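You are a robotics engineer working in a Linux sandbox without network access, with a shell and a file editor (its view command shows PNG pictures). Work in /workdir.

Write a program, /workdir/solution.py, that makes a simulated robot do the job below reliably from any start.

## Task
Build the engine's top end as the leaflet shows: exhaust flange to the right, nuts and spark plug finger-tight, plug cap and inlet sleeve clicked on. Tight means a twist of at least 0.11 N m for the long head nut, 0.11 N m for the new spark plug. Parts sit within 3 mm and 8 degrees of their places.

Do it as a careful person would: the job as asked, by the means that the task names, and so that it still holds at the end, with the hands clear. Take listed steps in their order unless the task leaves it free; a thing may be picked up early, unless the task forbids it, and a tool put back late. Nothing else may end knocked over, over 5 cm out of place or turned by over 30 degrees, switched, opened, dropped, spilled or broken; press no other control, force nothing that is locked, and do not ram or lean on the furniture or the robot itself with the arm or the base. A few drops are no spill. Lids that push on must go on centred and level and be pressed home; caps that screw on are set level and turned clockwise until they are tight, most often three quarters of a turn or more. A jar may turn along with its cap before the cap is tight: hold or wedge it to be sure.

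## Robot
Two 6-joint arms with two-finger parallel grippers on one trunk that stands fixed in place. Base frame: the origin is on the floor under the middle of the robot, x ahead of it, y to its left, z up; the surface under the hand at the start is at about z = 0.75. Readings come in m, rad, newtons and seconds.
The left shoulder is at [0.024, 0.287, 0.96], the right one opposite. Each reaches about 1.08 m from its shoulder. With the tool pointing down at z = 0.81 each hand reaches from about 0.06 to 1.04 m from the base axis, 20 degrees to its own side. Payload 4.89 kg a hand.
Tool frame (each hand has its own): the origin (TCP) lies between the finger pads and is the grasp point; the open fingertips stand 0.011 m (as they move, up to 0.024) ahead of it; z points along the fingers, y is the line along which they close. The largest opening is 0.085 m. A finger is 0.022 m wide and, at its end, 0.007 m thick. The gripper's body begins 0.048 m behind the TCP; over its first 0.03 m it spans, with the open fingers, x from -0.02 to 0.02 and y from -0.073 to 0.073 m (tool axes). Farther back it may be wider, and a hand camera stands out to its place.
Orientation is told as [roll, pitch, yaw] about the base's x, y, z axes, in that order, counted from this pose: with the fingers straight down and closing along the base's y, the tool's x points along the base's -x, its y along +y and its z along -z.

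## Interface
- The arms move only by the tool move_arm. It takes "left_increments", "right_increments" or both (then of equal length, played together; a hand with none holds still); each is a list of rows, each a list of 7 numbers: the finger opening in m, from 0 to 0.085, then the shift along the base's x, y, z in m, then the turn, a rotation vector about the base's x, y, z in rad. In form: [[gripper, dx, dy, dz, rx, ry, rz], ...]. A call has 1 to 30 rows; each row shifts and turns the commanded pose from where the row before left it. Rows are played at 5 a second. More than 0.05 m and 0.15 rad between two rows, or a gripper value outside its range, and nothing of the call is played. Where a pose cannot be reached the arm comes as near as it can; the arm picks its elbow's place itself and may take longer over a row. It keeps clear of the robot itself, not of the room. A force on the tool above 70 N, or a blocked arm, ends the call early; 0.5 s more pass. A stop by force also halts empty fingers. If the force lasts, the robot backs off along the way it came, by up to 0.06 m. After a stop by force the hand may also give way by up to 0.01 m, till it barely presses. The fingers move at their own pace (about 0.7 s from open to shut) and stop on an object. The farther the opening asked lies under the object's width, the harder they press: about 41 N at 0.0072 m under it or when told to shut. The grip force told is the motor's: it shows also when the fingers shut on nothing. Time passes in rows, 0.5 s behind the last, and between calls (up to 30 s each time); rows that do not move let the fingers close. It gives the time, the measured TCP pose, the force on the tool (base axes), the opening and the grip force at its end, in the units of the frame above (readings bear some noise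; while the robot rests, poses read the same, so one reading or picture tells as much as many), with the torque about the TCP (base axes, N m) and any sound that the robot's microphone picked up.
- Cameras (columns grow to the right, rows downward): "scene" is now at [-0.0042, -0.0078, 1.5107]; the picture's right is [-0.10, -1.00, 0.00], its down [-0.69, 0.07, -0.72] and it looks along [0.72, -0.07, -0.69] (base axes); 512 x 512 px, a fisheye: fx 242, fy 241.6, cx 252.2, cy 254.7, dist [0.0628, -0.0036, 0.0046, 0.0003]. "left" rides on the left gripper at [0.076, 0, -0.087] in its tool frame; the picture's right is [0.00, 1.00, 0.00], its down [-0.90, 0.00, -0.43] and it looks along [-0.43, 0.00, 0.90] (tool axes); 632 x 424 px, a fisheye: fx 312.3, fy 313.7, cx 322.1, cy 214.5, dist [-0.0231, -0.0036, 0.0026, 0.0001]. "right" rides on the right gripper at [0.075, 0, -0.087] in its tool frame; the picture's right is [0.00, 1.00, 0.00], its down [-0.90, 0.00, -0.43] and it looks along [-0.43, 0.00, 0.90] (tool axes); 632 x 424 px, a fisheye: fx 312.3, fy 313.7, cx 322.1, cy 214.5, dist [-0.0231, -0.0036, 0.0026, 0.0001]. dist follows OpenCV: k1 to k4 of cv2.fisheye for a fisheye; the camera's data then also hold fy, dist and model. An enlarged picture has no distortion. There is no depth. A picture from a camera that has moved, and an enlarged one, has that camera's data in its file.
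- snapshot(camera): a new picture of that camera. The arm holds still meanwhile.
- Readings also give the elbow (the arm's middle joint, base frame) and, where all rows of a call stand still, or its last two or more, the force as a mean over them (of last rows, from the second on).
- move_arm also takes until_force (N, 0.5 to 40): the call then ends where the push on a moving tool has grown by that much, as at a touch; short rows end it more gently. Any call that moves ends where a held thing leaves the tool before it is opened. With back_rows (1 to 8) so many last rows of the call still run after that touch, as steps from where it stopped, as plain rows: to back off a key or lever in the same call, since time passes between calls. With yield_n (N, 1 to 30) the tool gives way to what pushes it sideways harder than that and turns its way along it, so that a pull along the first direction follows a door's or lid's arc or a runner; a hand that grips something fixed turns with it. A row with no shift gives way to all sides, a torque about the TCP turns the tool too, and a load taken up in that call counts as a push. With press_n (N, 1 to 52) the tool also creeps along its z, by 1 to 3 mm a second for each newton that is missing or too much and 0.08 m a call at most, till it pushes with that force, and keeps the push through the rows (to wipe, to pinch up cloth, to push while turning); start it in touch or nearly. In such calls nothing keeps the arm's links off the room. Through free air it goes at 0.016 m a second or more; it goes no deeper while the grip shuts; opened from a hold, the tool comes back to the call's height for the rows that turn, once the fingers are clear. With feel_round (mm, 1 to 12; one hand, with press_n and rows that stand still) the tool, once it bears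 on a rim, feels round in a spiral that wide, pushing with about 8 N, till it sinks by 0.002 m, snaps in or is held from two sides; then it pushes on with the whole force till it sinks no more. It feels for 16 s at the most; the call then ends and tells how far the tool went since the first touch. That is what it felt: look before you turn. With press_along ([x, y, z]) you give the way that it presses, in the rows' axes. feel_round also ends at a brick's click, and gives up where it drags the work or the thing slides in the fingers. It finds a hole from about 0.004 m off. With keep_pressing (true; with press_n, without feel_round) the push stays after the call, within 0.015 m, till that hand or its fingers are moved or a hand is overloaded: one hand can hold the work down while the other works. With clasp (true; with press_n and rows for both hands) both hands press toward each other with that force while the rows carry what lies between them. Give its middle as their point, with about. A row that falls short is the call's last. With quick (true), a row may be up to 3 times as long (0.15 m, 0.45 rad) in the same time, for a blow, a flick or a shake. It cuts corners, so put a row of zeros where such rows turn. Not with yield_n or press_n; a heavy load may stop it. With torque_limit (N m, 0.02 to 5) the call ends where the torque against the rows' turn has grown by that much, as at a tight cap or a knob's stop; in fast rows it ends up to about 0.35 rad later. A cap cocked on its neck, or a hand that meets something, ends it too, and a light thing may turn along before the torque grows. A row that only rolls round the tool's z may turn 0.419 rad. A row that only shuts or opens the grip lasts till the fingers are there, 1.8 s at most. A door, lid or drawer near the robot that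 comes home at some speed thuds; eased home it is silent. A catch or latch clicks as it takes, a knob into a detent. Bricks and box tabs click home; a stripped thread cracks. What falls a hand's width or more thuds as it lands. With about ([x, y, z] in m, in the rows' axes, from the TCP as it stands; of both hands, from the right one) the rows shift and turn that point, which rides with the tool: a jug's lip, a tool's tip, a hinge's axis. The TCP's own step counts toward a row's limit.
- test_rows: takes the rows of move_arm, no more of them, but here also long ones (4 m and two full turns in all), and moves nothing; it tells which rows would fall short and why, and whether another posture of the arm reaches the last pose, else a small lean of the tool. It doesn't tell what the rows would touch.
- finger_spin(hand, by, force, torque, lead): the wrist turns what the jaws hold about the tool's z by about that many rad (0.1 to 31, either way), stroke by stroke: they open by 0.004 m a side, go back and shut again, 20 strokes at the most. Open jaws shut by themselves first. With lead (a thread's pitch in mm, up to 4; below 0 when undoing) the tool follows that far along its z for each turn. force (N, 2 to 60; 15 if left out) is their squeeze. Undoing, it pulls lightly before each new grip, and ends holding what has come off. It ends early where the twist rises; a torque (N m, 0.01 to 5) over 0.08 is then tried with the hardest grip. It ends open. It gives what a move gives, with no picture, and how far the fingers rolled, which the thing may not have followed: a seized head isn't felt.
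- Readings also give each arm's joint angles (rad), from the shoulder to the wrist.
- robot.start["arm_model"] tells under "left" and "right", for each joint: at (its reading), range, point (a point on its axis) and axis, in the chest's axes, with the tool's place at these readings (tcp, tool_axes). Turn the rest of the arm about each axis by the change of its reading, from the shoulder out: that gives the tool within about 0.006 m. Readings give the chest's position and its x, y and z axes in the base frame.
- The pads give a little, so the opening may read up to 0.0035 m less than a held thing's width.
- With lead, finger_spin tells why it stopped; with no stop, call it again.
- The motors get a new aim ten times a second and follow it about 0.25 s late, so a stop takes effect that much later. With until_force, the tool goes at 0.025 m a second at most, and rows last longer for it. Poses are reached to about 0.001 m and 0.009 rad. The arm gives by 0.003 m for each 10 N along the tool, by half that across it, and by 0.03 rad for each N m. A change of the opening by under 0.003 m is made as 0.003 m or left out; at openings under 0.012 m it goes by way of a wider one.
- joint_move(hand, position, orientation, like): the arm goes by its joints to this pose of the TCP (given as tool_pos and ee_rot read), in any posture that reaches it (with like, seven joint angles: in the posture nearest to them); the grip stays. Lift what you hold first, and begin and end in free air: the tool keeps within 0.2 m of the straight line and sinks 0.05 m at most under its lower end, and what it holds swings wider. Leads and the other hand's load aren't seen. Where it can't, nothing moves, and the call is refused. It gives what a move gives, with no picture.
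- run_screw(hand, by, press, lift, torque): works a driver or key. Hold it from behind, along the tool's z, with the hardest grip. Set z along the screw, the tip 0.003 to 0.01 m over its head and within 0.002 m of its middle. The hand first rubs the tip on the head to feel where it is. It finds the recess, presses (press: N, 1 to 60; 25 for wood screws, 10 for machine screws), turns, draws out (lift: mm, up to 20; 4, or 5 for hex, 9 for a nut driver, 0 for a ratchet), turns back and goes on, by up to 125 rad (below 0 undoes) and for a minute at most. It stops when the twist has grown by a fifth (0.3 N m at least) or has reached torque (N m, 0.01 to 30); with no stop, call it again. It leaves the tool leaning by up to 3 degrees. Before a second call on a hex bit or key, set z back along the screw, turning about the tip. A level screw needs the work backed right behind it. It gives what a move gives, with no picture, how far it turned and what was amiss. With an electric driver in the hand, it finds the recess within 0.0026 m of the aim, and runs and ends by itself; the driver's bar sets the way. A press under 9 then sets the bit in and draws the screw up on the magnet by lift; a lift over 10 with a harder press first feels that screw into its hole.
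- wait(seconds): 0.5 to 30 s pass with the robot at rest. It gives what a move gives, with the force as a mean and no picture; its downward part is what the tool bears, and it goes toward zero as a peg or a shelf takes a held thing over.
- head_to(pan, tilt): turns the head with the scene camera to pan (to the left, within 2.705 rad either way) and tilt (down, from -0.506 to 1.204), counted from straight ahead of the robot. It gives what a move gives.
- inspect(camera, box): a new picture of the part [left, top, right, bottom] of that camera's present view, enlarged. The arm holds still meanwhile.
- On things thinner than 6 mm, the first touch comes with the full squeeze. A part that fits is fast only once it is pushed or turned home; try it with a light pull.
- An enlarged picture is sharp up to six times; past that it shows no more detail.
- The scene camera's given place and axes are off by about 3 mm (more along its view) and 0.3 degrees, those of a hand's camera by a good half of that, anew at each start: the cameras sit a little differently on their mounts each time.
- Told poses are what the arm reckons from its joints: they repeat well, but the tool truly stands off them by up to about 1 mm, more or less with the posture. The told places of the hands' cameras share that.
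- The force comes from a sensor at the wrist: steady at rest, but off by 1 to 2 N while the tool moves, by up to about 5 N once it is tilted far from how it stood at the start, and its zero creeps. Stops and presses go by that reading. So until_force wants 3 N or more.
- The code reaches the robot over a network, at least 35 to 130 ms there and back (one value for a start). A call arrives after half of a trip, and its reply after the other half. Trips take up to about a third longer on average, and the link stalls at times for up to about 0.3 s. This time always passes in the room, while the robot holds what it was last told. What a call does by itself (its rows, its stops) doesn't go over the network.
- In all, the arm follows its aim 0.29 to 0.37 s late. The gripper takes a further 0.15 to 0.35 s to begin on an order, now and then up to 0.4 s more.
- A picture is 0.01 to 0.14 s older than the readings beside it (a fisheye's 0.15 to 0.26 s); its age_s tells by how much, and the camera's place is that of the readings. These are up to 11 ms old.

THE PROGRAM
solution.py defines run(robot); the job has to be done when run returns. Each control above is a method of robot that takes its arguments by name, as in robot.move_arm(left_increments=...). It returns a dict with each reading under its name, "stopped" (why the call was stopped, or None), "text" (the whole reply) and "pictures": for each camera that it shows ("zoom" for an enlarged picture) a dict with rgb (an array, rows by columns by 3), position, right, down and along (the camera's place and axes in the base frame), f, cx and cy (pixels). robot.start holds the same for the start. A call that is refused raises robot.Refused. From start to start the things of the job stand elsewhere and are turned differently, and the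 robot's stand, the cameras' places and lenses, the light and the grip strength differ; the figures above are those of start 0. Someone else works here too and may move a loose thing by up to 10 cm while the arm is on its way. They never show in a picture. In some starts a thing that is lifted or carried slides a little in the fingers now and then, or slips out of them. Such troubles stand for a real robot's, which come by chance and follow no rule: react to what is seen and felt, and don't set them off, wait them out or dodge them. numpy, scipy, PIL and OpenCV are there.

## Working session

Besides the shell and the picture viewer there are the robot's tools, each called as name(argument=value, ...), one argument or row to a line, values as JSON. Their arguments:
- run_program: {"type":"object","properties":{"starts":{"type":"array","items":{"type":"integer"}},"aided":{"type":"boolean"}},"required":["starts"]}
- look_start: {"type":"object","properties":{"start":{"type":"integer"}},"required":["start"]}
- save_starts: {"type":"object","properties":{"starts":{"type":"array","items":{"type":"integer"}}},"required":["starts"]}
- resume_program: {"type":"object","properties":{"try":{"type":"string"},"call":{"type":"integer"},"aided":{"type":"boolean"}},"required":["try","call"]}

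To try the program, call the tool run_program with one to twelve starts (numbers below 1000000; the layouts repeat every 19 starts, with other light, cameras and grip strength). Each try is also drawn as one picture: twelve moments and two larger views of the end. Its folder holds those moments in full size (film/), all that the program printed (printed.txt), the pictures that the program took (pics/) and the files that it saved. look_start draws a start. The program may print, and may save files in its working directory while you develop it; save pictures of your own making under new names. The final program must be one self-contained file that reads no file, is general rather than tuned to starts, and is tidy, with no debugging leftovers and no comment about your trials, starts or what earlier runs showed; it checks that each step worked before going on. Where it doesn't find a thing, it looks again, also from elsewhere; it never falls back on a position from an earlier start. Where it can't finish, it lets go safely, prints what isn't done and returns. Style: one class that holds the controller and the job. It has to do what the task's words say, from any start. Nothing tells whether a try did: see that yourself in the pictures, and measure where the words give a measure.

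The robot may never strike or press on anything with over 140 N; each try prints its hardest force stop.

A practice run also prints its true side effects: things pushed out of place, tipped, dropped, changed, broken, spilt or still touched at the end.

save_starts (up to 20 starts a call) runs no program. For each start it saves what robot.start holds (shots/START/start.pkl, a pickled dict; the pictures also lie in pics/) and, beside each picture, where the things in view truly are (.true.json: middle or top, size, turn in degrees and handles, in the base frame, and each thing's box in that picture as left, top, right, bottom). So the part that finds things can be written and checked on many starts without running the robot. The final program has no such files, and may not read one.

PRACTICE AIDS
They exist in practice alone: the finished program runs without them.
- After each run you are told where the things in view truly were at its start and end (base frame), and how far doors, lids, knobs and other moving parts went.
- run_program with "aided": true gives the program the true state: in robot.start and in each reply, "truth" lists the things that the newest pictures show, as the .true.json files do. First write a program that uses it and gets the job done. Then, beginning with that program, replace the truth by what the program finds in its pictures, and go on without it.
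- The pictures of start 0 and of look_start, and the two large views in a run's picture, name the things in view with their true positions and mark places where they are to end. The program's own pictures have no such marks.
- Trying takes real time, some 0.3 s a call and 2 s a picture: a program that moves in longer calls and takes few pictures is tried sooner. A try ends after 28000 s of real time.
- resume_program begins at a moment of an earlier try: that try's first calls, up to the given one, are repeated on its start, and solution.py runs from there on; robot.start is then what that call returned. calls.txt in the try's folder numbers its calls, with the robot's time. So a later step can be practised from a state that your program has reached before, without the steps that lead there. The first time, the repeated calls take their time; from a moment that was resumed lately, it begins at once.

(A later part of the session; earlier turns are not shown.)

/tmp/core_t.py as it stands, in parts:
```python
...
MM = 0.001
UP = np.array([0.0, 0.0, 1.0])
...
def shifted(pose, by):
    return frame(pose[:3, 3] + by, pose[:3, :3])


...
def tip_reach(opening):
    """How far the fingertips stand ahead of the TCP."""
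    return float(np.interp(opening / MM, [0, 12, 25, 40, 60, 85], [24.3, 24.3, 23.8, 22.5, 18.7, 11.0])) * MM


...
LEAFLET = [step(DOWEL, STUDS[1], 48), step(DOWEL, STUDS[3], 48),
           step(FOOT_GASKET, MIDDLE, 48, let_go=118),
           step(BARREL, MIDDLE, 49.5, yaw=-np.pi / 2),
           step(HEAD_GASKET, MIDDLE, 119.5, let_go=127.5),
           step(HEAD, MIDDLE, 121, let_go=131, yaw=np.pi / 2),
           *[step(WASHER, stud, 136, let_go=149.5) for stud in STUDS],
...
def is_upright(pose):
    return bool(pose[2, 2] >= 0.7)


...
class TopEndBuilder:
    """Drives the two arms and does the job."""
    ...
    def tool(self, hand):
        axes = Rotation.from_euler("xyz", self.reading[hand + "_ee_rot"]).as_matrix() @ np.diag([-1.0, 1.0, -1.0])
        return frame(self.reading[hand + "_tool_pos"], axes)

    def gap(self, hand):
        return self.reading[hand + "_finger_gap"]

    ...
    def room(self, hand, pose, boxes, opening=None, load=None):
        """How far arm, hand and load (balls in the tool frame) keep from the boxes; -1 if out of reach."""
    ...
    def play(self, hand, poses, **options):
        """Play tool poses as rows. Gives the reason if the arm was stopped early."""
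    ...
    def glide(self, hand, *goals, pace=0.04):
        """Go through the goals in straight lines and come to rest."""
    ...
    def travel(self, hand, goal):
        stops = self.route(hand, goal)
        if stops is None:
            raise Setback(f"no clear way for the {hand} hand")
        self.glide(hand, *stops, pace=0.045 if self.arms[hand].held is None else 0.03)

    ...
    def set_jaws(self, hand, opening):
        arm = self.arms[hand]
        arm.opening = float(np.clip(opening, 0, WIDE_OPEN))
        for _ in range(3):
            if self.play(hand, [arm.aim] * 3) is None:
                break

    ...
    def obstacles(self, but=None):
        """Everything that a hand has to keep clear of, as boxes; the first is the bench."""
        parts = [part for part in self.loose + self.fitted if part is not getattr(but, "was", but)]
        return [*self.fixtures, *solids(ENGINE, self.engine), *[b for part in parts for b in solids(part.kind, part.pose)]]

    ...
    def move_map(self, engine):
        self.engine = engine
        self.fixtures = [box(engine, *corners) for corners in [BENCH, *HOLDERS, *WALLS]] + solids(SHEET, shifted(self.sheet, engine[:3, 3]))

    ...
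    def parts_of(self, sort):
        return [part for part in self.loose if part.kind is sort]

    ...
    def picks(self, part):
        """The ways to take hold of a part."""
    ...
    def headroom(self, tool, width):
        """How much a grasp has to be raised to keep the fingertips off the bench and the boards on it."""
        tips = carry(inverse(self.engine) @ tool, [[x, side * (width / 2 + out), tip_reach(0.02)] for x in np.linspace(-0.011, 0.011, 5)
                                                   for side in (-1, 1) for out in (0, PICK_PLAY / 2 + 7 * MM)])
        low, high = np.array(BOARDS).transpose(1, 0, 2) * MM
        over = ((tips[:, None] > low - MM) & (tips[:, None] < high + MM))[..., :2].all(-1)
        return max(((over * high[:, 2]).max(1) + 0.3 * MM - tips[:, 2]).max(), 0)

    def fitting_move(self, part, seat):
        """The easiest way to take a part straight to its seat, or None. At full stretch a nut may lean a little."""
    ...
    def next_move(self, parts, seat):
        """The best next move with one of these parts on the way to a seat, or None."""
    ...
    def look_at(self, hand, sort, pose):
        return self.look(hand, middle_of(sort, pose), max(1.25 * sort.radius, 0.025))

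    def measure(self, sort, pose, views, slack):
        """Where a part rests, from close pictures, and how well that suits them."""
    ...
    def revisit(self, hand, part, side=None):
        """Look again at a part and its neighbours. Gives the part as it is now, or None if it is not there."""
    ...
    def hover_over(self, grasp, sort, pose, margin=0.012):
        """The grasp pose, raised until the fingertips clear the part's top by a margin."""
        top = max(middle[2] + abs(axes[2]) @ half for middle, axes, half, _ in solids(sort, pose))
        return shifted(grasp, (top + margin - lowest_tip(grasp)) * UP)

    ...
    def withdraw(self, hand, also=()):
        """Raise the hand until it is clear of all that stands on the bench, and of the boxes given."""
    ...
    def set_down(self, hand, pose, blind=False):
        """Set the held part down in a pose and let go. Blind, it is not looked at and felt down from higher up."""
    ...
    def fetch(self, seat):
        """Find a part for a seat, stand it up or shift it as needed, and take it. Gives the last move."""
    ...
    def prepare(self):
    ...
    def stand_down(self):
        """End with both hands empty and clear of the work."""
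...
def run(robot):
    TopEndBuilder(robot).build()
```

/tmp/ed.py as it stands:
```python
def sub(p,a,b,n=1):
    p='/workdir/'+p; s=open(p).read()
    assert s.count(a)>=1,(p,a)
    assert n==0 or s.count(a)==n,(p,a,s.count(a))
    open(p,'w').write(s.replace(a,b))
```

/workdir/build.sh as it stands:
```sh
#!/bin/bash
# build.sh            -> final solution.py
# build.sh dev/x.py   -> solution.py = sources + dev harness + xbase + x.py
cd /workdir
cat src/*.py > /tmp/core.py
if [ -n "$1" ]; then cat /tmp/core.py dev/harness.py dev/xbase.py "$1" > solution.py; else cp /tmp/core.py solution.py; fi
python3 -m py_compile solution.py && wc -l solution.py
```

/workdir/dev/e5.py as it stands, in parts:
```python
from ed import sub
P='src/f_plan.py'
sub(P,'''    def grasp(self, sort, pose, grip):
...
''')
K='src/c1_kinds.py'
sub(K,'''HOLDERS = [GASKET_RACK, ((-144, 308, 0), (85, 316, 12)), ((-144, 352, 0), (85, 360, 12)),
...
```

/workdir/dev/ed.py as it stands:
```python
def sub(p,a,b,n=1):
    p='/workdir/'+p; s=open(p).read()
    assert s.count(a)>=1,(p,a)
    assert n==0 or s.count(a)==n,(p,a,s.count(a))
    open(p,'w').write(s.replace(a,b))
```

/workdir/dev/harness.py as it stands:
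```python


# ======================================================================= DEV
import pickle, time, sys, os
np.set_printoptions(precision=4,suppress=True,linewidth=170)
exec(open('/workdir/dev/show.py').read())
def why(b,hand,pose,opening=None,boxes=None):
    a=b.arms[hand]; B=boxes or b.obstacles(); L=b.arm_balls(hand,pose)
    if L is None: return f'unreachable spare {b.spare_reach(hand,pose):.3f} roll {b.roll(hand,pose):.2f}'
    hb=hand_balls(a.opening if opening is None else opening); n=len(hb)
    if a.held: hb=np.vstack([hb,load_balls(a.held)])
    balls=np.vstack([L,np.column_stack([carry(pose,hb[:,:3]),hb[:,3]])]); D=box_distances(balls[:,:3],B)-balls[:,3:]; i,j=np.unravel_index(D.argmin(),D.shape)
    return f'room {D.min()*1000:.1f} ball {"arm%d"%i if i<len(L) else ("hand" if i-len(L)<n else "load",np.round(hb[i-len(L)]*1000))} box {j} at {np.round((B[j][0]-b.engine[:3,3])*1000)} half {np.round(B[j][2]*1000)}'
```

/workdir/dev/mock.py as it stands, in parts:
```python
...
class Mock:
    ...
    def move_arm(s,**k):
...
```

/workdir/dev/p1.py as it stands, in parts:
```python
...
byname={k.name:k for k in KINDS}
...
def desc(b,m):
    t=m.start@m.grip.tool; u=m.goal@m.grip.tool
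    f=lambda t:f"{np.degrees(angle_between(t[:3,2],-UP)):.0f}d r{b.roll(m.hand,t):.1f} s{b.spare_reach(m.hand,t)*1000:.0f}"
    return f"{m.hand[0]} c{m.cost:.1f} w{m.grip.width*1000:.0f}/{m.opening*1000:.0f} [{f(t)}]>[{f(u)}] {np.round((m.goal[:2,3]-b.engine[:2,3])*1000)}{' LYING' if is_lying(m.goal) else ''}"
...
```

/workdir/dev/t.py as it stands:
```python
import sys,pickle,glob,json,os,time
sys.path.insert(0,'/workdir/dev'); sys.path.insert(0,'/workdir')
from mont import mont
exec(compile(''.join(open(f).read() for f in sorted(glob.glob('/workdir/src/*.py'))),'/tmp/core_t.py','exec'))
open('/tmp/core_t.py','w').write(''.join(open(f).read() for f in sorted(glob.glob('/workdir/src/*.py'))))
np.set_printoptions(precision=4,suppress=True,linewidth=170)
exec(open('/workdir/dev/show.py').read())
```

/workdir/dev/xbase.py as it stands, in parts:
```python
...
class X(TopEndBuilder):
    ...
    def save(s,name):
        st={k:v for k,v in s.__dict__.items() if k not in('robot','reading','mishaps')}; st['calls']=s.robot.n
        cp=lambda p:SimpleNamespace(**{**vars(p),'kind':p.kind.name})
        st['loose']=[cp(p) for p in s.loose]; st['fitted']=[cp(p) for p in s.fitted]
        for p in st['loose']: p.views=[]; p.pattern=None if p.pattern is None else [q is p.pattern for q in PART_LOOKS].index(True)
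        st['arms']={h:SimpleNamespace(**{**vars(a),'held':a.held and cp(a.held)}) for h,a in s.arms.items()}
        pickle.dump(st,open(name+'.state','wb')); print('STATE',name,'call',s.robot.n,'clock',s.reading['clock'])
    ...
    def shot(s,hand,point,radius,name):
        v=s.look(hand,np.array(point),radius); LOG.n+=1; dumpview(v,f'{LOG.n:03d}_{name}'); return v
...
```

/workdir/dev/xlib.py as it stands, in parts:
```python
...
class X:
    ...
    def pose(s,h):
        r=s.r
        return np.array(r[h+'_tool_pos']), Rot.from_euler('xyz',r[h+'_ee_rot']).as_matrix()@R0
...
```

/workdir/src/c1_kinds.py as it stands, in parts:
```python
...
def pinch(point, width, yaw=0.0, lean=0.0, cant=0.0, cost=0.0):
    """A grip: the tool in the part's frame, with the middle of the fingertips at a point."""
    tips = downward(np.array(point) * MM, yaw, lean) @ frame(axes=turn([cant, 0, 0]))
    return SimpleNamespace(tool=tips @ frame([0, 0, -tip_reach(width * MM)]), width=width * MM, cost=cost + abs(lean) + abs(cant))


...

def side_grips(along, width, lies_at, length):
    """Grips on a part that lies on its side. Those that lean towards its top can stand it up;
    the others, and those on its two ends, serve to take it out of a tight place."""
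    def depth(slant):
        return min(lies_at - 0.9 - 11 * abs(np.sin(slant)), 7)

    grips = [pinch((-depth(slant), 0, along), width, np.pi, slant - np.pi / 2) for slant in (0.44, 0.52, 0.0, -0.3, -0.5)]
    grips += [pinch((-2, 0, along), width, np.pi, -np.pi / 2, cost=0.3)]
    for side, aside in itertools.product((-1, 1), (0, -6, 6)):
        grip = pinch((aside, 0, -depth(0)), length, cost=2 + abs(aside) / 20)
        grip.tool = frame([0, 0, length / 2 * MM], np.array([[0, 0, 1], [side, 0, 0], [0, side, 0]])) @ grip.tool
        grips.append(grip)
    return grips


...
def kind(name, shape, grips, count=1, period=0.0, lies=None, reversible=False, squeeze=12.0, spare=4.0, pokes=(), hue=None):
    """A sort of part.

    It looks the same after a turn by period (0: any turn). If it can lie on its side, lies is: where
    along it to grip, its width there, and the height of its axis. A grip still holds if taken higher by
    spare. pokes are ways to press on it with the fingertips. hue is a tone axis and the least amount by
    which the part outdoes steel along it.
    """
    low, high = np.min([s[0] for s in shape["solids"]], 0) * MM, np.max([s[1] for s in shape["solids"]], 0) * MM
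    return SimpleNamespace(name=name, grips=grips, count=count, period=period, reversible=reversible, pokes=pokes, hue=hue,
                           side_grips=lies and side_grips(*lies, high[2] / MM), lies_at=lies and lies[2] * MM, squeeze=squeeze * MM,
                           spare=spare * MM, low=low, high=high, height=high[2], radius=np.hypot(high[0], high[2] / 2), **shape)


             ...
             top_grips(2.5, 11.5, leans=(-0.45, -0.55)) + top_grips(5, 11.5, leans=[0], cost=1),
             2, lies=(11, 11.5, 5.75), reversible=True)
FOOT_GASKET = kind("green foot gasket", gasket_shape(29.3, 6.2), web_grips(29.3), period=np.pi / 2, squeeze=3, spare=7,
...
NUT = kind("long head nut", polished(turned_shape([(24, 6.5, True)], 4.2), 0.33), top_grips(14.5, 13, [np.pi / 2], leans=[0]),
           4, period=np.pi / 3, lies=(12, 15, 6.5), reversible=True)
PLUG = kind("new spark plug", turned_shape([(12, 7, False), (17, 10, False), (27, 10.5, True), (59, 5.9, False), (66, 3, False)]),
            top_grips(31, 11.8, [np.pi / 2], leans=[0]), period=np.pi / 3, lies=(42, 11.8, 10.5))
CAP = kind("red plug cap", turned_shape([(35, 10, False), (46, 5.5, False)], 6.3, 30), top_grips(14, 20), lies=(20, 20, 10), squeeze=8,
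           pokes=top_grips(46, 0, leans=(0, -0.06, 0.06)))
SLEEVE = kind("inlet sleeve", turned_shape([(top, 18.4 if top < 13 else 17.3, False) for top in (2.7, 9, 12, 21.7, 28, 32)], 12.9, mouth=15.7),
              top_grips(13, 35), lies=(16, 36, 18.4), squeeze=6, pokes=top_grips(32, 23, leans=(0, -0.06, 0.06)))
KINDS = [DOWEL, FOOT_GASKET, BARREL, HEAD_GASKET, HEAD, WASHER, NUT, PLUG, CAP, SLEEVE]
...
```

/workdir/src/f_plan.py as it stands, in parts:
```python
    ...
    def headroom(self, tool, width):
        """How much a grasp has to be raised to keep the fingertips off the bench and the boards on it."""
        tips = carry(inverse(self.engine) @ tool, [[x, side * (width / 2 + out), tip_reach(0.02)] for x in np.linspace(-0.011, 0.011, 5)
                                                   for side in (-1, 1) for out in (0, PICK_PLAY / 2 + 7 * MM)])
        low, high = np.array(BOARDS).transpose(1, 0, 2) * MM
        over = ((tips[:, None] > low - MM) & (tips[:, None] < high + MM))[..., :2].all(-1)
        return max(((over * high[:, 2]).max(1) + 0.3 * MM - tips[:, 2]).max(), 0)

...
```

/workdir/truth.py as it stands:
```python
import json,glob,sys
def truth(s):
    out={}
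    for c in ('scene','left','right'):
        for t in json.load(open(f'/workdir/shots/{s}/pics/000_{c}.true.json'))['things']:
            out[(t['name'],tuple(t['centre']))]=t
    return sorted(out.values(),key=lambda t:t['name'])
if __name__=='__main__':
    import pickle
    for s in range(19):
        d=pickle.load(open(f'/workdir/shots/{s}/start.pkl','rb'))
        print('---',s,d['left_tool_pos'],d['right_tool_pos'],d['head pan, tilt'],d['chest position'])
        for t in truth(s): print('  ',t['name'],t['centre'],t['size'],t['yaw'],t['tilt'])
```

View /workdir/runs/033_start20/204_stock.png

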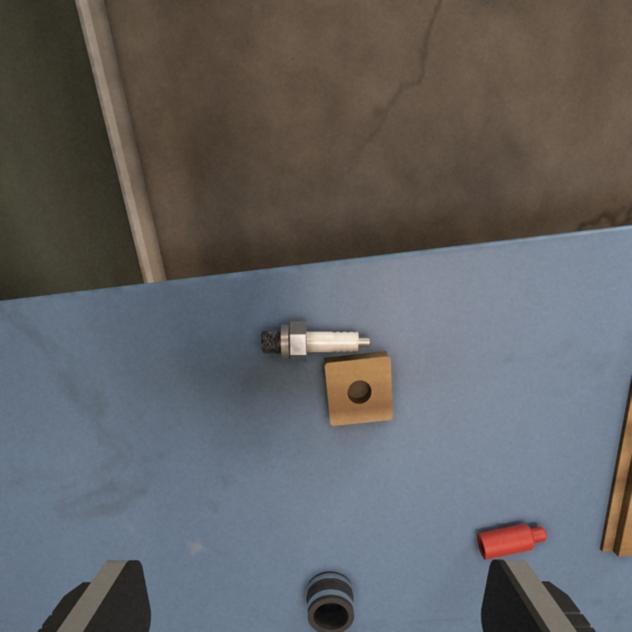

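```bash
cd /workdir/dev && cat > p4.py <<'EOF'
# planner check from a saved state: p4.py RUN N
from p1 import *
def load(run,n):
    st=pickle.load(open(f'/workdir/runs/{run}/n{n}.state','rb')); s=int(run.split('start')[1])%19
    b=TopEndBuilder(Mock(s)); b.sheet=st['sheet']; b.move_map(st['engine'])
    b.loose=[SimpleNamespace(kind=byname[p.kind],pose=p.pose) for p in st['loose']]
    b.fitted=[SimpleNamespace(kind=byname[p.kind],pose=p.pose) for p in st['fitted']]
    return b
if __name__=='__main__':
    b=load(sys.argv[1],int(sys.argv[2])); seat=LEAFLET[int(sys.argv[2])]
    for part in b.parts_of(seat.kind):
        print(np.round((part.pose[:3,3]-b.engine[:3,3])*1000),part.pose[:3,2])
        sort=part.kind
        for g in (sort.grips if is_upright(part.pose) else sort.side_grips):
            t=part.pose@g.tool; h=b.headroom(t,g.width); t=shifted(t,h*UP)
            print(round(g.width*1000),round(g.cost,2),round(h*1000,1),why(b,'right',t,g.width+.0045,b.obstacles(but=part)[1:]),round(b.room('right',t,b.obstacles()[:1],g.width)*1000,1))
        print(len(b.picks(part))); t0=time.time(); m=b.next_move([part],seat); print(m and desc(b,m),time.time()-t0)
EOF
python3 p4.py 033_start20 14
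```

```text
[-150. -397.   10.] [0.1045 0.9945 0.    ]
12 1.13 0 room -11.2 ball ('hand', array([ 5., 15., 12.,  7.])) box 5 at [-114. -341.   10.] half [20. 20. 10.] 2.1
12 1.05 0 room -11.3 ball ('hand', array([ 5., 15., 12.,  7.])) box 5 at [-114. -341.   10.] half [20. 20. 10.] 2.2
12 1.57 0 room -10.7 ball ('hand', array([ 5., 15., 12.,  7.])) box 5 at [-114. -341.   10.] half [20. 20. 10.] 3.5
12 1.87 0 room -9.2 ball ('hand', array([ 5., 15., 12.,  7.])) box 5 at [-114. -341.   10.] half [20. 20. 10.] 1.8
12 2.07 0 room -7.3 ball ('hand', array([ 5., 15., 12.,  7.])) box 5 at [-114. -341.   10.] half [20. 20. 10.] 2.1
12 1.87 0 room -5.8 ball ('hand', array([ 5., 15., 12.,  7.])) box 5 at [-114. -341.   10.] half [20. 20. 10.] 8.5
66 2.0 3.9 room -3.4 ball ('hand', array([-5., 42.,  3.,  7.])) box 5 at [-114. -341.   10.] half [20. 20. 10.] 7.4
66 2.3 3.9 room -8.6 ball ('hand', array([-8., 39., 12.,  4.])) box 5 at [-114. -341.   10.] half [20. 20. 10.] 7.4
66 2.3 3.9 room 2.5 ball ('hand', array([-5., 42.,  3.,  7.])) box 5 at [-114. -341.   10.] half [20. 20. 10.] 7.4
66 2.0 3.9 unreachable spare 0.361 roll -2.99 -1000.0
66 2.3 3.9 unreachable spare 0.367 roll -2.98 -1000.0
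66 2.3 3.9 unreachable spare 0.355 roll -2.99 -1000.0
1
r c4.6 w66/75 [0d r0.2 s367]>[0d r-1.0 s319] [-139. -276.] LYING 0.37389373779296875
```

```bash
cd /workdir && for d in runs/024* runs/025* runs/026_start13 runs/027_start10 runs/027_start26; do echo "## $d"; awk '/pick inlet sleeve/{f=1} f&&/gap/{print} /SEAT inlet/{f=0}' $d/printed.txt | cut -c1-170 | head -9; done
```

```text
## runs/024_start2
 747.9 #237 r until_force=6: tcp [  -2.4 -256.1   36.1] F [-0.1  0.8  0. ] gap 45.2/0.0 
 751.8 #239 r jaws 28.0: tcp [  -2.6 -256.    35.9] F [ 0.3  0.7 -0.1] gap 28.8/7.8 
 755.4 #241 r jaws 33.4: tcp [  -2.6 -256.    36.3] F [ 0.3  0.9 -0.6] gap 33.7/1.7 
 764.0 #246 r jaws 90.1: tcp [  33.7 -256.4  210.9] F [ 0.5  1.1 -0.6] gap 85.1/0.0 
 777.3 #254 r until_force=6: tcp [ -41.8 -290.7   35.6] F [0.3 1.1 0.3] gap 45.2/0.0 
 781.2 #256 r jaws 28.0: tcp [ -41.8 -291.1   35.4] F [ 0.3  0.9 -0.4] gap 29.2/8.2 
 782.3 #257 r : tcp [ -41.7 -291.    35.4] F [-0.2  0.9 -0.5] gap 37.6/0.0 stopped in row 2 (right hand): the held thing left the tool
 784.0 #258 r jaws 42.6: tcp [ -41.7 -291.    35.5] F [ 0.2  0.9 -0.5] gap 42.8/0.0 
 796.4 #266 r until_force=6: tcp [ -40.1 -294.6   37.6] F [ 0.7  1.6 -0.5] gap 44.8/0.0 
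## runs/025_start2
 654.7 #260 r until_force=6: tcp [  -2.1 -256.3   36.4] F [0.4 0.3 0.2] gap 44.5/0.2 
 657.9 #262 r : tcp [  -2.2 -256.2   36. ] F [0.2 0.5 0.4] gap 30.8/7.1 stopped in row 3 (right hand): the held thing left the tool
 657.9 #262 r jaws 29.0: tcp [  -2.2 -256.2   36. ] F [0.2 0.5 0.4] gap 30.8/7.1 stopped in row 3 (right hand): the held thing left the tool
 671.0 #271 r settled [-0.  -0.3 -0.4]: tcp [-83.7  -1.2  91.2] part [-80.8  -0.2  55.5] F [ 0.3  0.2 -0.5] gap 34.7/25.7 
 672.7 #272 r until_force=5: tcp [-83.9  -1.2  88.1] part [-81.   -0.2  52.4] F [-0.5  0.7 -0.3] gap 34.7/26.3 stopped in row 6 (right hand): FORCE
 675.8 #273 r press_n=8 feel_round=3: tcp [-84.2  -1.7  81. ] part [-81.   -0.6  45.3] F [-0.1  0.6  1.7] gap 34.7/26.9 the right tool went since the first touch: [-0.000
 678.0 #275 r jaws 39.7: tcp [-84.3  -1.7  80.2] part [-81.7  -0.7  44.7] F [0.6 0.  0. ] gap 40.0/0.0 
## runs/025_start3
 587.3 #225 r until_force=6: tcp [  24.2 -421.5   37. ] F [ 0.  -0.3  0.1] gap 43.5/0.0 
 590.5 #227 r jaws 29.0: tcp [  24.  -421.5   37.7] F [ 0.8 -0.1  0.5] gap 30.0/4.1 
 609.0 #236 r settled [-0.6  0.1 -0.3]: tcp [-85.3  -0.8  92.9] part [-83.1  -0.2  55.6] F [-0.3  0.2 -0.4] gap 34.8/24.0 
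 611.8 #237 r until_force=5: tcp [-84.8  -0.8  82.7] part [-82.6  -0.2  45.4] F [-0.3  0.4  0.9] gap 34.8/23.8 stopped in row 10 (right hand): FORCE
 614.1 #239 r jaws 39.8: tcp [-84.8  -0.8  82.7] part [-82.7  -0.1  45.5] F [-0.2  0.4  0. ] gap 40.0/0.2 
## runs/026_start13
1970.7 #576 r until_force=6: tcp [  86.  -377.8   37.2] F [ 0.8 -1.5 -1.2] gap 43.6/0.1 
1973.7 #578 r jaws 29.0: tcp [  86.  -377.8   37.5] F [ 0.6 -1.7 -0.2] gap 30.4/5.4 
1995.7 #587 r settled [-0.1  0.2 -0.2]: tcp [-82.8   0.3  93.6] part [-82.5   0.6  55.7] F [ 0.2 -1.9 -1.4] gap 34.7/25.4 
1996.9 #588 r until_force=5: tcp [-83.    0.2  92.1] part [-82.7   0.5  54.2] F [ 0.6 -1.6 -0.8] gap 34.7/24.9 stopped in row 3 (right hand): FORCE
1999.4 #589 r press_n=8 feel_round=3: tcp [-83.2  -0.1  85.4] part [-82.7   0.3  47.5] F [-0.1 -1.8  0.7] gap 34.7/25.4 the right tool went since the first touch: [-0.000
2001.4 #591 r jaws 39.7: tcp [-83.5   0.1  84.4] part [-83.6   0.2  46.7] F [ 0.6 -1.7 -0.7] gap 40.0/0.0 
## runs/027_start10
2522.4 #811 r until_force=6: tcp [-116.  -288.1   37. ] F [ 0.1  0.4 -0.4] gap 43.9/0.0 
2525.7 #813 r jaws 29.0: tcp [-116.1 -288.1   37.2] F [0.  0.1 0.3] gap 30.4/4.0 
2538.3 #816 r : tcp [-105.7   -6.1  114.7] part [-110.9   -7.    82.4] F [-5.4 -0.1  1.4] gap 30.4/3.2 heard: pop | stops so far: 1, the hardest at 128 N | stopped in row
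2554.4 #822 r until_force=3: tcp [-117.9 -299.1   42.9] part [-117.8 -290.4   11.3] F [-1.6 -0.6  0.8] gap 30.4/3.9 stops so far: 1, the hardest at 128 N | stopped in row
2557.7 #824 r jaws 38.0: tcp [-118.1 -299.2   43.9] part [-118.  -290.5   12.3] F [-1.7 -0.5  0.4] gap 38.0/0.1 stops so far: 1, the hardest at 128 N
2575.6 #834 r until_force=6: tcp [-123.5 -269.8   38.4] F [-0.1  0.8 -0.1] gap 44.5/0.0 stops so far: 1, the hardest at 128 N
2578.8 #836 r jaws 29.0: tcp [-123.7 -269.7   38.6] F [-0.1  0.8  0.6] gap 30.7/3.6 stops so far: 1, the hardest at 128 N
2594.1 #845 r settled [-0.1  0.5 -0.5]: tcp [-88.   -1.3  93.6] part [-81.9   0.   55.4] F [-0.9  0.7 -0.1] gap 34.8/18.6 stops so far: 1, the hardest at 128 N
2595.9 #846 r until_force=5: tcp [-88.   -1.6  90.6] part [-81.9  -0.3  52.4] F [-0.7  0.5 -0.5] gap 34.8/18.1 stops so far: 1, the hardest at 128 N | stopped in row 6 (r
## runs/027_start26
2124.3 #684 r until_force=6: tcp [ -27.5 -363.    36.6] F [ 0.5 -0.3 -0.4] gap 44.3/0.2 
2127.4 #686 r jaws 29.0: tcp [ -27.4 -363.    37. ] F [ 0.5 -0.4  0.6] gap 30.9/3.6 
2142.4 #695 r settled [-0.1 -0.1  0. ]: tcp [-84.    0.5  93.3] part [-82.2   0.7  55.9] F [ 0.2 -0.4 -0.7] gap 34.9/21.1 
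2145.2 #696 r until_force=5: tcp [-83.8   0.6  82. ] part [-82.    0.8  44.6] F [ 0.6 -0.6  0.4] gap 34.9/21.3 stopped in row 10 (right hand): FORCE
2147.3 #698 r jaws 39.9: tcp [-83.8   0.5  82. ] part [-82.2   0.8  45. ] F [ 0.  -0.6 -0.3] gap 39.9/0.0 
```

```bash
cd /workdir/dev && python3 - <<'EOF'
from ed import sub
p='src/c1_kinds.py'
sub(p,'''def side_grips(along, width, lies_at, length):
    """Grips on a part that lies on its side. Those that lean towards its top can stand it up;
    the others, and those on its two ends, serve to take it out of a tight place."""
    def depth(slant):
        return min(lies_at - 0.9 - 11 * abs(np.sin(slant)), 7)

    grips = [pinch((-depth(slant), 0, along), width, np.pi, slant - np.pi / 2) for slant in (0.44, 0.52, 0.0, -0.3, -0.5)]
    grips += [pinch((-2, 0, along), width, np.pi, -np.pi / 2, cost=0.3)]
''','''def side_grips(length, lies_at, *places):
    """Grips on a part that lies on its side. Those that lean towards its top can stand it up;
    the others, and those on its two ends, serve to take it out of a tight place."""
    def depth(slant):
        return min(lies_at - 0.9 - 11 * abs(np.sin(slant)), 7)

    grips = []
    for rank, (along, width) in enumerate(places):
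        grips += [pinch((-depth(slant), 0, along), width, np.pi, slant - np.pi / 2, cost=rank) for slant in (0.44, 0.52, 0.0, -0.3, -0.5)]
        grips += [pinch((-2, 0, along), width, np.pi, -np.pi / 2, cost=rank + 0.3)]
''')
sub(p,'''lies is: where
    along it to grip, its width there, and the height of its axis. A grip''','''lies is: the height of
    its axis, then where along it to grip and its width there, the best place first. A grip''')
sub(p,'side_grips=lies and side_grips(*lies, high[2] / MM), lies_at=lies and lies[2] * MM','side_grips=lies and side_grips(high[2] / MM, *lies), lies_at=lies and lies[0] * MM')
sub(p,'lies=(11, 11.5, 5.75)','lies=(5.75, (11, 11.5))')
sub(p,'lies=(12, 15, 6.5)','lies=(6.5, (12, 15))')
sub(p,'lies=(42, 11.8, 10.5)','lies=(10.5, (42, 11.8), (21, 24))')
sub(p,'lies=(20, 20, 10)','lies=(10, (20, 20))')
sub(p,'lies=(16, 36, 18.4)','lies=(18.4, (16, 36))')
sub('src/f_plan.py','side * (width / 2 + out), tip_reach(0.02)]','side * (width / 2 + out), tip_reach(width)]')
EOF
sed -n '/^def kind/,/^SIDEWAYS/p' ../src/c1_kinds.py; python3 p4.py 033_start20 14; time python3 p1.py q 0 1 2 3 4 5 6 7 8 9 10 11 12 13 14 15 16 17 18 2>&1 | grep -v "^   t"
```

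```text
def kind(name, shape, grips, count=1, period=0.0, lies=None, reversible=False, squeeze=12.0, spare=4.0, pokes=(), hue=None):
    """A sort of part.

    It looks the same after a turn by period (0: any turn). If it can lie on its side, lies is: the height of
    its axis, then where along it to grip and its width there, the best place first. A grip still holds if taken higher by
    spare. pokes are ways to press on it with the fingertips. hue is a tone axis and the least amount by
    which the part outdoes steel along it.
    """
    low, high = np.min([s[0] for s in shape["solids"]], 0) * MM, np.max([s[1] for s in shape["solids"]], 0) * MM
    return SimpleNamespace(name=name, grips=grips, count=count, period=period, reversible=reversible, pokes=pokes, hue=hue,
                           side_grips=lies and side_grips(high[2] / MM, *lies), lies_at=lies and lies[0] * MM, squeeze=squeeze * MM,
                           spare=spare * MM, low=low, high=high, height=high[2], radius=np.hypot(high[0], high[2] / 2), **shape)


SIDEWAYS = (-np.pi / 2, np.pi / 2)
[-150. -397.   10.] [0.1045 0.9945 0.    ]
12 1.13 0 room -11.2 ball ('hand', array([ 5., 15., 12.,  7.])) box 5 at [-114. -341.   10.] half [20. 20. 10.] 2.1
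12 1.05 0 room -11.3 ball ('hand', array([ 5., 15., 12.,  7.])) box 5 at [-114. -341.   10.] half [20. 20. 10.] 2.2
12 1.57 0 room -10.7 ball ('hand', array([ 5., 15., 12.,  7.])) box 5 at [-114. -341.   10.] half [20. 20. 10.] 3.5
12 1.87 0 room -9.2 ball ('hand', array([ 5., 15., 12.,  7.])) box 5 at [-114. -341.   10.] half [20. 20. 10.] 1.8
12 2.07 0 room -7.3 ball ('hand', array([ 5., 15., 12.,  7.])) box 5 at [-114. -341.   10.] half [20. 20. 10.] 2.1
12 1.87 0 room -5.8 ball ('hand', array([ 5., 15., 12.,  7.])) box 5 at [-114. -341.   10.] half [20. 20. 10.] 8.5
24 2.13 0 room -1.6 ball ('hand', array([ 5., 21.,  1.,  7.])) box 5 at [-114. -341.   10.] half [20. 20. 10.] 2.1
24 2.05 0 room -2.8 ball ('hand', array([ 5., 21.,  1.,  7.])) box 5 at [-114. -341.   10.] half [20. 20. 10.] 2.2
24 2.57 0 room 5.7 ball ('hand', array([ 5., 21., 11.,  7.])) box 5 at [-114. -341.   10.] half [20. 20. 10.] 3.5
24 2.87 0 room 7.3 ball ('hand', array([ 8., 18., 20.,  4.])) box 5 at [-114. -341.   10.] half [20. 20. 10.] 1.8
24 3.07 0 room 8.6 ball ('hand', array([ 8., 18., 20.,  4.])) box 5 at [-114. -341.   10.] half [20. 20. 10.] 2.1
24 2.87 0 room 5.7 ball ('hand', array([ 5., 21., 11.,  7.])) box 5 at [-114. -341.   10.] half [20. 20. 10.] 8.5
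66 2.0 0 room -3.5 ball ('hand', array([-5., 42.,  3.,  7.])) box 5 at [-114. -341.   10.] half [20. 20. 10.] 3.5
66 2.3 0 room -8.7 ball ('hand', array([-5., 42.,  3.,  7.])) box 5 at [-114. -341.   10.] half [20. 20. 10.] 3.5
66 2.3 0 room 2.4 ball ('hand', array([-5., 42.,  3.,  7.])) box 5 at [-114. -341.   10.] half [20. 20. 10.] 3.5
66 2.0 0 unreachable spare 0.361 roll -2.99 -1000.0
66 2.3 0 unreachable spare 0.367 roll -2.98 -1000.0
66 2.3 0 unreachable spare 0.355 roll -2.99 -1000.0
5
r c2.7 w66/75 [0d r0.2 s367]>[0d r-1.0 s319] [-139. -276.] LYING 0.6955733299255371
== start 0 [ 0.7745 -0.0693]
== start 1 [ 0.774  -0.0702]
   stage plug     r c2.7 w66/75 [0d r0.2 s368]>[0d r-1.0 s321] [-139. -277.] LYING 0.9s
== start 2 [ 0.7745 -0.0693]
== start 3 [ 0.7754 -0.0696]
== start 4 [ 0.7745 -0.1193]
Traceback (most recent call last):
  File "/workdir/dev/p1.py", line 22, in <module>
    b=setup(s); T0=time.time()
  File "/workdir/dev/p1.py", line 9, in setup
    L=pickle.load(open(f'/tmp/loose{s}.pkl','rb')); b.sheet=L[-1][1]; b.move_map(L[-2][1]); b.loose=[SimpleNamespace(kind=byname[n],pose=p) for n,p in L[:-2]]; return b
                                                                      ~~~~~~~~~~^^^^^^^^^^
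  File "/tmp/core_t.py", line 1230, in move_map
    self.fixtures = [box(engine, *corners) for corners in [BENCH, *HOLDERS, *WALLS]] + solids(SHEET, shifted(self.sheet, engine[:3, 3]))
                     ~~~^^^^^^^^^^^^^^^^^^
  File "/tmp/core_t.py", line 290, in box
    return carry(pose, (low + high) / 2), pose[:3, :3], (high - low) / 2, corner * MM
           ~~~~~^^^^^^^^^^^^^^^^^^^^^^^^
  File "/tmp/core_t.py", line 104, in carry
    return np.asarray(points, float) @ pose[:3, :3].T + pose[:3, 3]
                                       ~~~~^^^^^^^^
TypeError: 'NoneType' object is not subscriptable
real	2m5.989s
user	2m5.784s
sys	0m0.104s
```

```bash
cd /workdir/dev && python3 - <<'EOF'
from ed import sub
sub('src/c1_kinds.py','cost=2 + abs(aside) / 20','cost=3 + abs(aside) / 20')
sub('src/c1_kinds.py','''    It looks the same after a turn by period (0: any turn). If it can lie on its side, lies is: the height of
    its axis, then where along it to grip and its width there, the best place first. A grip still holds if taken higher by
    spare. pokes are ways to press on it with the fingertips. hue is a tone axis and the least amount by
    which the part outdoes steel along it.
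''','''    It looks the same after a turn by period (0: any turn). If it can lie on its side, lies is the height
    of its axis, followed by where along it to grip and its width there, the best place first. A grip still
    holds if taken higher by spare. pokes are ways to press on it with the fingertips. hue is a tone axis
    and the least amount by which the part outdoes steel along it.
''')
EOF
cat > x_sleeve.py <<'EOF'
def trace(b,hand,n,tag):
    out=[]
    for _ in range(n):
        r=b.robot.move_arm(**{hand+'_increments':[[b.arms[hand].opening,0,0,0,0,0,0]]}); b.reading=r
        out.append(f"{b.gap(hand)*1000:.1f}/{r[hand+'_finger_force']:.0f}{'!'*bool(r['stopped'])}")
    print('TRACE',tag,*out)
def run(robot):
    b=X(robot); b.prepare(); b.save('n0')
    seat=LEAFLET[16]; part=b.parts_of(SLEEVE)[0]
    for sq,dz in [(6,0),(2,0),(3.5,0),(9,0),(14,0),(6,5),(6,-6),(3.5,5),(6,0),(2,0),(3.5,0),(9,0)]:
      try:
        part=b.revisit('right',part) if part.pattern is None or not part.views else part
        m=b.fitting_move(part,seat); hand=m.hand; arm=b.arms[hand]; arm.opening=m.opening
        pose=m.start; grasp=shifted(pose@m.grip.tool,dz*MM*UP)
        b.travel(hand,b.hover_over(grasp,SLEEVE,pose))
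        pose,q=b.measure(SLEEVE,pose,[b.look_at(hand,SLEEVE,pose)],2*MM); grasp=shifted(pose@m.grip.tool,dz*MM*UP); part.pose=pose
        b.glide(hand,b.hover_over(grasp,SLEEVE,pose,3*MM),pace=.015); b.glide(hand,grasp,pace=.01)
        arm.opening=(35-sq)*MM; trace(b,hand,9,f'sq {sq} dz {dz} shut')
        b.shot(hand,b.tool(hand)[:3,3],.04,'sleeve')
        b.play(hand,[shifted(grasp,k*4*MM*UP) for k in (1,2,3,4,4)]); trace(b,hand,6,'          lifted')
        b.glide(hand,shifted(grasp,.5*MM*UP),pace=.01); b.set_jaws(hand,.044); b.glide(hand,b.hover_over(grasp,SLEEVE,pose))
      except Setback as e: print('SETBACK',e); b.set_jaws(hand,.05); b.withdraw(hand)
    try:
        m=b.fetch(LEAFLET[14]); print('FETCHED'); b.set_down(m.hand,b.arms[m.hand].held.home)
    except (Setback,Unfinished) as e: print('SETBACK',e)
    b.stand_down()
EOF
cd .. && ./build.sh dev/x_sleeve.py
```

```text
2031 solution.py
```

run_program(
  starts=[25,20],
)

```text
start 25: the program ran to its end; ended at 515 s after 369 calls; force stops 0; side effects: none; picture: runs/034_start25/film.png
truly, at the start (base frame, m): green foot gasket middle [0.805, 0.265, 0.763], turned -90.0 degrees; cylinder barrel middle [0.677, 0.128, 0.785], turned -111.0 degrees; copper head gasket middle [0.685, 0.265, 0.763], turned -92.0 degrees; cylinder head middle [0.855, 0.087, 0.765], turned -27.0 degrees; hollow dowel middle [0.809, -0.436, 0.758], turned 126.0 degrees; head washer middle [0.743, -0.218, 0.763], turned -90.0 degrees; head washer middle [0.651, -0.218, 0.763], turned -90.0 degrees; head washer middle [0.697, -0.218, 0.763], turned -90.0 degrees; head washer middle [0.789, -0.218, 0.763], turned -90.0 degrees; long head nut middle [0.631, -0.338, 0.756], turned -24.0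 degrees; long head nut middle [0.786, -0.385, 0.756], turned -91.0 degrees; long head nut middle [0.909, -0.182, 0.756], turned -122.0 degrees; long head nut middle [0.706, -0.288, 0.756], turned -100.0 degrees; new spark plug middle [0.709, -0.447, 0.76], turned -80.0 degrees; red plug cap middle [0.864, -0.287, 0.76], turned 104.0 degrees; inlet sleeve middle [0.923, -0.401, 0.766], turned 138.0 degrees
truly, at the end (base frame, m): green foot gasket middle [0.805, 0.265, 0.763], turned -90.0 degrees; cylinder barrel middle [0.677, 0.128, 0.785], turned -111.0 degrees; copper head gasket middle [0.685, 0.265, 0.763], turned -92.0 degrees; cylinder head middle [0.855, 0.087, 0.765], turned -27.0 degrees; hollow dowel middle [0.809, -0.436, 0.758], turned 126.0 degrees; hollow dowel middle [0.847, -0.222, 0.758], turned -171.0 degrees; head washer middle [0.743, -0.218, 0.763], turned -90.0 degrees; head washer middle [0.651, -0.218, 0.763], turned -90.0 degrees; head washer middle [0.697, -0.218, 0.763], turned -90.0 degrees; head washer middle [0.789, -0.218, 0.763], turned -90.0 degrees; long head nut middle [0.631, -0.338, 0.756], turned -24.0 degrees; long head nut middle [0.786, -0.385, 0.756], turned -91.0 degrees; long head nut middle [0.706, -0.288, 0.756], turned -100.0 degrees; new spark plug middle [0.785, -0.31, 0.783], turned -166.0 degrees; red plug cap middle [0.864, -0.287, 0.76], turned 104.0 degrees; inlet sleeve middle [0.919, -0.4, 0.766], turned 143.0 degrees
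  0.1  0.1] t [-0. -0. -0.]
TRACE sq 3.5 dz 0 shut 32.0/2 32.0/2 32.0/2 32.0/3 32.0/2 32.0/2 32.0/2 32.0/2 32.0/2
TRACE           lifted 32.0/2 32.0/2 32.0/2 32.0/2 32.0/1 32.0/2
 418.1 #307 r jaws 44.0: tcp [ 144.8 -330.    37.1] F [-0.9 -0.9  0.7] gap 43.5/0.0 
    fit 036_sleeve_measure q 0.80 d [-0.2  0.   0.1] t [-0. -0.  0.]
TRACE sq 9 dz 0 shut 26.9/11 27.5/9 27.5/8 27.5/9 27.5/8 27.5/9 27.5/8 27.5/9 27.5/8
TRACE           lifted 27.5/9 27.5/8 27.5/8 27.5/8 27.5/8 27.5/8
 444.8 #331 r jaws 44.0: tcp [ 144.3 -329.7   37.2] F [-0.2 -0.4  1.3] gap 44.0/0.0 
    stock 038 at [ -66. -376.] + - nut[-3, -312]1.6 nut[26, -318]1.5
    fit 039_plug_measure q 0.50 d [-0.  -0.5  0.6] t [ 2.3  3.5 -1.4]
  pick new spark plug right at [ -66.  -376.6   10.5] lean 26 w 12/21 cost 1.6 -> (array([  10.1, -240. ,    0. ]), '')
    fit 040_plug_measure q 0.52 d [-0.  -0.3 -0. ] t [ 0.4 -0.7  1.1]
    fit 041_plug_measure q 0.82 d [ 0.1 -0.2 -0.6] t [-0.4 -1.3  0.9]
 459.4 #339 r until_force=6: tcp [ -85.6 -380.6   28.1] F [-0.6  0.   1.9] gap 20.4/0.1 
 462.2 #341 r jaws -0.2: tcp [ -85.7 -380.6   28.2] F [-0.7 -0.1  2. ] gap 12.1/32.5 
    fit 042_plug_check_grip q 0.71 d [ 0.4 -0.3  0.1] t [-0.  -0.7 -0.1]
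    fit 043_plug_check_grip q 0.64 d [-0.1  0.  -0.1] t [-0.  0. -0.]
 474.5 #347 r until_force=3: tcp [  15.2 -256.3   52.7] part [  10.5 -239.3   -1. ] F [0.8 2.7 2.3] gap 12.1/33.0 stopped in row 8 (right hand): FORCE
 477.3 #349 r jaws 17.1: tcp [  15.3 -256.2   53.5] part [  10.6 -239.2   -0.2] F [0.5 2.1 2.5] gap 16.8/0.0 
    stock 044 at [  10. -240.] + nut[116, -118]1.4 - nut[-79, -203]1.1
    fit 045_plug_measure q 0.65 d [0.2 0.2 0. ] t [-0. -0.  1.]
  pick new spark plug right at [  10.3 -239.    33. ] lean 0 w 12/21 cost 0.0 -> seat
    fit 046_plug_measure q 0.62 d [ 0.  -0.1 -0.2] t [-0.  -0.   2.3]
    fit 047_plug_measure q 0.64 d [-0.2 -0.1 -0.1] t [-0.  -0.   0.1]
 495.8 #357 r until_force=6: tcp [  10.7 -239.4   55.2] F [-0.9 -0.8  1.2] gap 20.4/0.0 
 498.5 #359 r jaws -0.2: tcp [  10.8 -239.3   54.2] F [-1.1 -1.1  1.6] gap 12.1/32.5 
    fit 048_plug_check_grip q 0.76 d [-0.2 -0.3  0.1] t [ 0.1 -1.5 -0. ]
FETCHED
    fit 049_plug_check_grip q 0.75 d [0.  0.  0.1] t [ 0.1 -0.   0. ]
 505.8 #365 r until_force=3: tcp [  11.3 -239.2   54.6] part [  10.2 -239.3    0.1] F [-0.5 -0.4  0.6] gap 12.1/33.5 stopped in row 8 (right hand): FORCE
 508.8 #367 r jaws 17.1: tcp [  11.3 -239.3   55.5] part [  10.2 -239.4    1. ] F [-0.1 -0.5  0.3] gap 17.7/0.1

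start 20: the program ran to its end; ended at 490 s after 354 calls; force stops 0; side effects: none; picture: runs/034_start20/film.png
truly, at the start (base frame, m): green foot gasket middle [0.801, 0.263, 0.763], turned -90.0 degrees; cylinder barrel middle [0.673, 0.119, 0.785], turned -89.0 degrees; copper head gasket middle [0.682, 0.265, 0.763], turned -90.0 degrees; cylinder head middle [0.828, 0.123, 0.765], turned 75.0 degrees; hollow dowel middle [0.73, -0.28, 0.758], turned -70.0 degrees; hollow dowel middle [0.634, 0.019, 0.758], turned -2.0 degrees; head washer middle [0.743, -0.218, 0.763], turned -90.0 degrees; head washer middle [0.651, -0.218, 0.763], turned -90.0 degrees; head washer middle [0.697, -0.218, 0.763], turned -90.0 degrees; head washer middle [0.789, -0.218, 0.763], turned -90.0 degrees; long head nut middle [0.659, -0.317, 0.756], turned -148.0 degrees; long head nut middle [0.627, -0.143, 0.756], turned -45.0 degrees; long head nut middle [0.875, -0.275, 0.756], turned 49.0 degrees; long head nut middle [0.615, -0.264, 0.756], turned 47.0 degrees; new spark plug middle [0.628, -0.434, 0.76], turned 174.0 degrees; red plug cap middle [0.785, -0.304, 0.76], turned -82.0 degrees
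truly, at the end (base frame, m): green foot gasket middle [0.801, 0.263, 0.763], turned -90.0 degrees; cylinder barrel middle [0.673, 0.119, 0.785], turned -89.0 degrees; copper head gasket middle [0.682, 0.265, 0.763], turned -90.0 degrees; cylinder head middle [0.828, 0.123, 0.765], turned 75.0 degrees; hollow dowel middle [0.73, -0.28, 0.758], turned -70.0 degrees; hollow dowel middle [0.634, 0.019, 0.758], turned -2.0 degrees; head washer middle [0.743, -0.218, 0.763], turned -90.0 degrees; head washer middle [0.651, -0.218, 0.763], turned -90.0 degrees; head washer middle [0.697, -0.218, 0.763], turned -90.0 degrees; head washer middle [0.789, -0.218, 0.763], turned -90.0 degrees; long head nut middle [0.659, -0.317, 0.756], turned -148.0 degrees; long head nut middle [0.627, -0.143, 0.756], turned -45.0 degrees; long head nut middle [0.875, -0.275, 0.756], turned 49.0 degrees; long head nut middle [0.615, -0.264, 0.756], turned 47.0 degrees; new spark plug middle [0.81, -0.357, 0.76], turned -94.0 degrees; red plug cap middle [0.785, -0.304, 0.76], turned -82.0 degrees
CE sq 6 dz 0 shut 30.8/3 30.8/4 30.8/3 30.8/3 30.8/3 30.8/4 30.8/4 30.8/4 30.8/4
TRACE           lifted 30.4/4 30.4/3 30.4/3 30.4/3 30.4/3 30.4/3
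 360.4 #257 r jaws 44.0: tcp [  48.4 -368.    36.8] F [-1.2  0.1  0.3] gap 44.0/0.0 
    fit 032_sleeve_measure q 0.86 d [0.6 0.4 0.1] t [-0. -0. -0.]
TRACE sq 2 dz 0 shut 33.7/1 33.7/2 33.7/1 33.7/1 33.7/1 33.7/0 33.7/1 33.7/1 33.7/1
TRACE           lifted 33.7/1 33.7/1 33.7/1 33.7/1 33.7/1 33.7/1
 386.7 #281 r jaws 44.0: tcp [  49.3 -368.1   36.9] F [ 0.4 -0.8  0.2] gap 44.4/0.2 
    fit 034_sleeve_measure q 0.84 d [-0.5  0.4  0. ] t [-0. -0. -0.]
TRACE sq 3.5 dz 0 shut 32.5/2 32.5/2 32.5/2 32.5/2 32.5/2 32.5/2 32.5/2 32.5/2 32.5/2
TRACE           lifted 32.5/2 32.5/2 32.5/2 32.5/2 32.5/2 32.5/2
 413.1 #305 r jaws 44.0: tcp [  49.2 -367.6   37.5] F [-0.3 -0.2 -0.3] gap 44.0/0.0 
    fit 036_sleeve_measure q 0.85 d [0.1 0.2 0. ] t [-0. -0. -0.]
TRACE sq 9 dz 0 shut 28.4/6 28.7/7 28.7/6 28.7/7 28.7/6 28.7/7 28.7/6 28.7/7 28.7/7
TRACE           lifted 28.4/6 28.4/7 28.4/7 28.4/7 28.4/7 28.4/7
 439.2 #329 r jaws 44.0: tcp [  48.4 -367.8   37.7] F [-0.3 -0.7  0.4] gap 44.0/0.0 
    stock 038 at [-146. -363.] + -
    fit 039_plug_measure q 0.55 d [-0.  -0.6 -1.1] t [-0.4 -4.2  1.9]
  pick new spark plug right at [-147.1 -364.3   10.5] lean 5 w 24/33 cost 2.8 -> (array([ -17. , -280. ,   10.5]), 'L')
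    fit 040_plug_measure q 0.58 d [-0.1 -0.1  1.1] t [ 0.1  7.2 -2.3]
    fit 041_plug_measure q 0.67 d [-0.1 -0.1 -0.2] t [ 0.1  0.2 -0.4]
 456.8 #337 r until_force=6: tcp [-148.3 -375.8   26.9] F [-0.7 -1.   1.3] gap 33.2/0.0 
 459.7 #339 r jaws 12.0: tcp [-148.3 -375.8   26.9] F [-0.4 -1.   1.6] gap 24.0/34.3 
    fit 042_plug_check_grip q 0.68 d [-1.   0.5 -0.3] t [-0.  -0.1  0. ]
    fit 043_plug_check_grip q 0.68 d [-0.2 -0.   0.1] t [-0.  -0.2 -0. ]
 471.1 #345 r until_force=3: tcp [ -39.  -280.2   27.2] part [ -16.4 -280.2   10.2] F [ 0.6 -0.9  1.3] gap 24.0/35.1 stopped in row 9 (right hand): FORCE
 474.2 #347 r jaws 29.0: tcp [ -38.9 -280.2   27.9] part [ -16.3 -280.2   10.9] F [-0.4 -1.1  0.6] gap 28.4/0.0 
    stock 044 at [ -50. -280.] + -
    fit 045_plug_measure q 0.47 d [-0.1 -0.6  0.4] t [ 0.3 -4.9 -2.1]
  pick new spark plug right at [ -47.1 -279.8   10.4] lean 35 w 12/21 cost 2.0 -> (array([ -50., -280.,    0.]), '')
    fit 046_plug_measure q 0.28 d [-0.1 -0.  -0.1] t [-0.1 -0.7  0.1]
    fit 047_plug_measure q 0.08 d [-0.1 -0.   0.3] t [-0.2 -0.1  0.1]
SETBACK the new spark plug is not as it was seen
```

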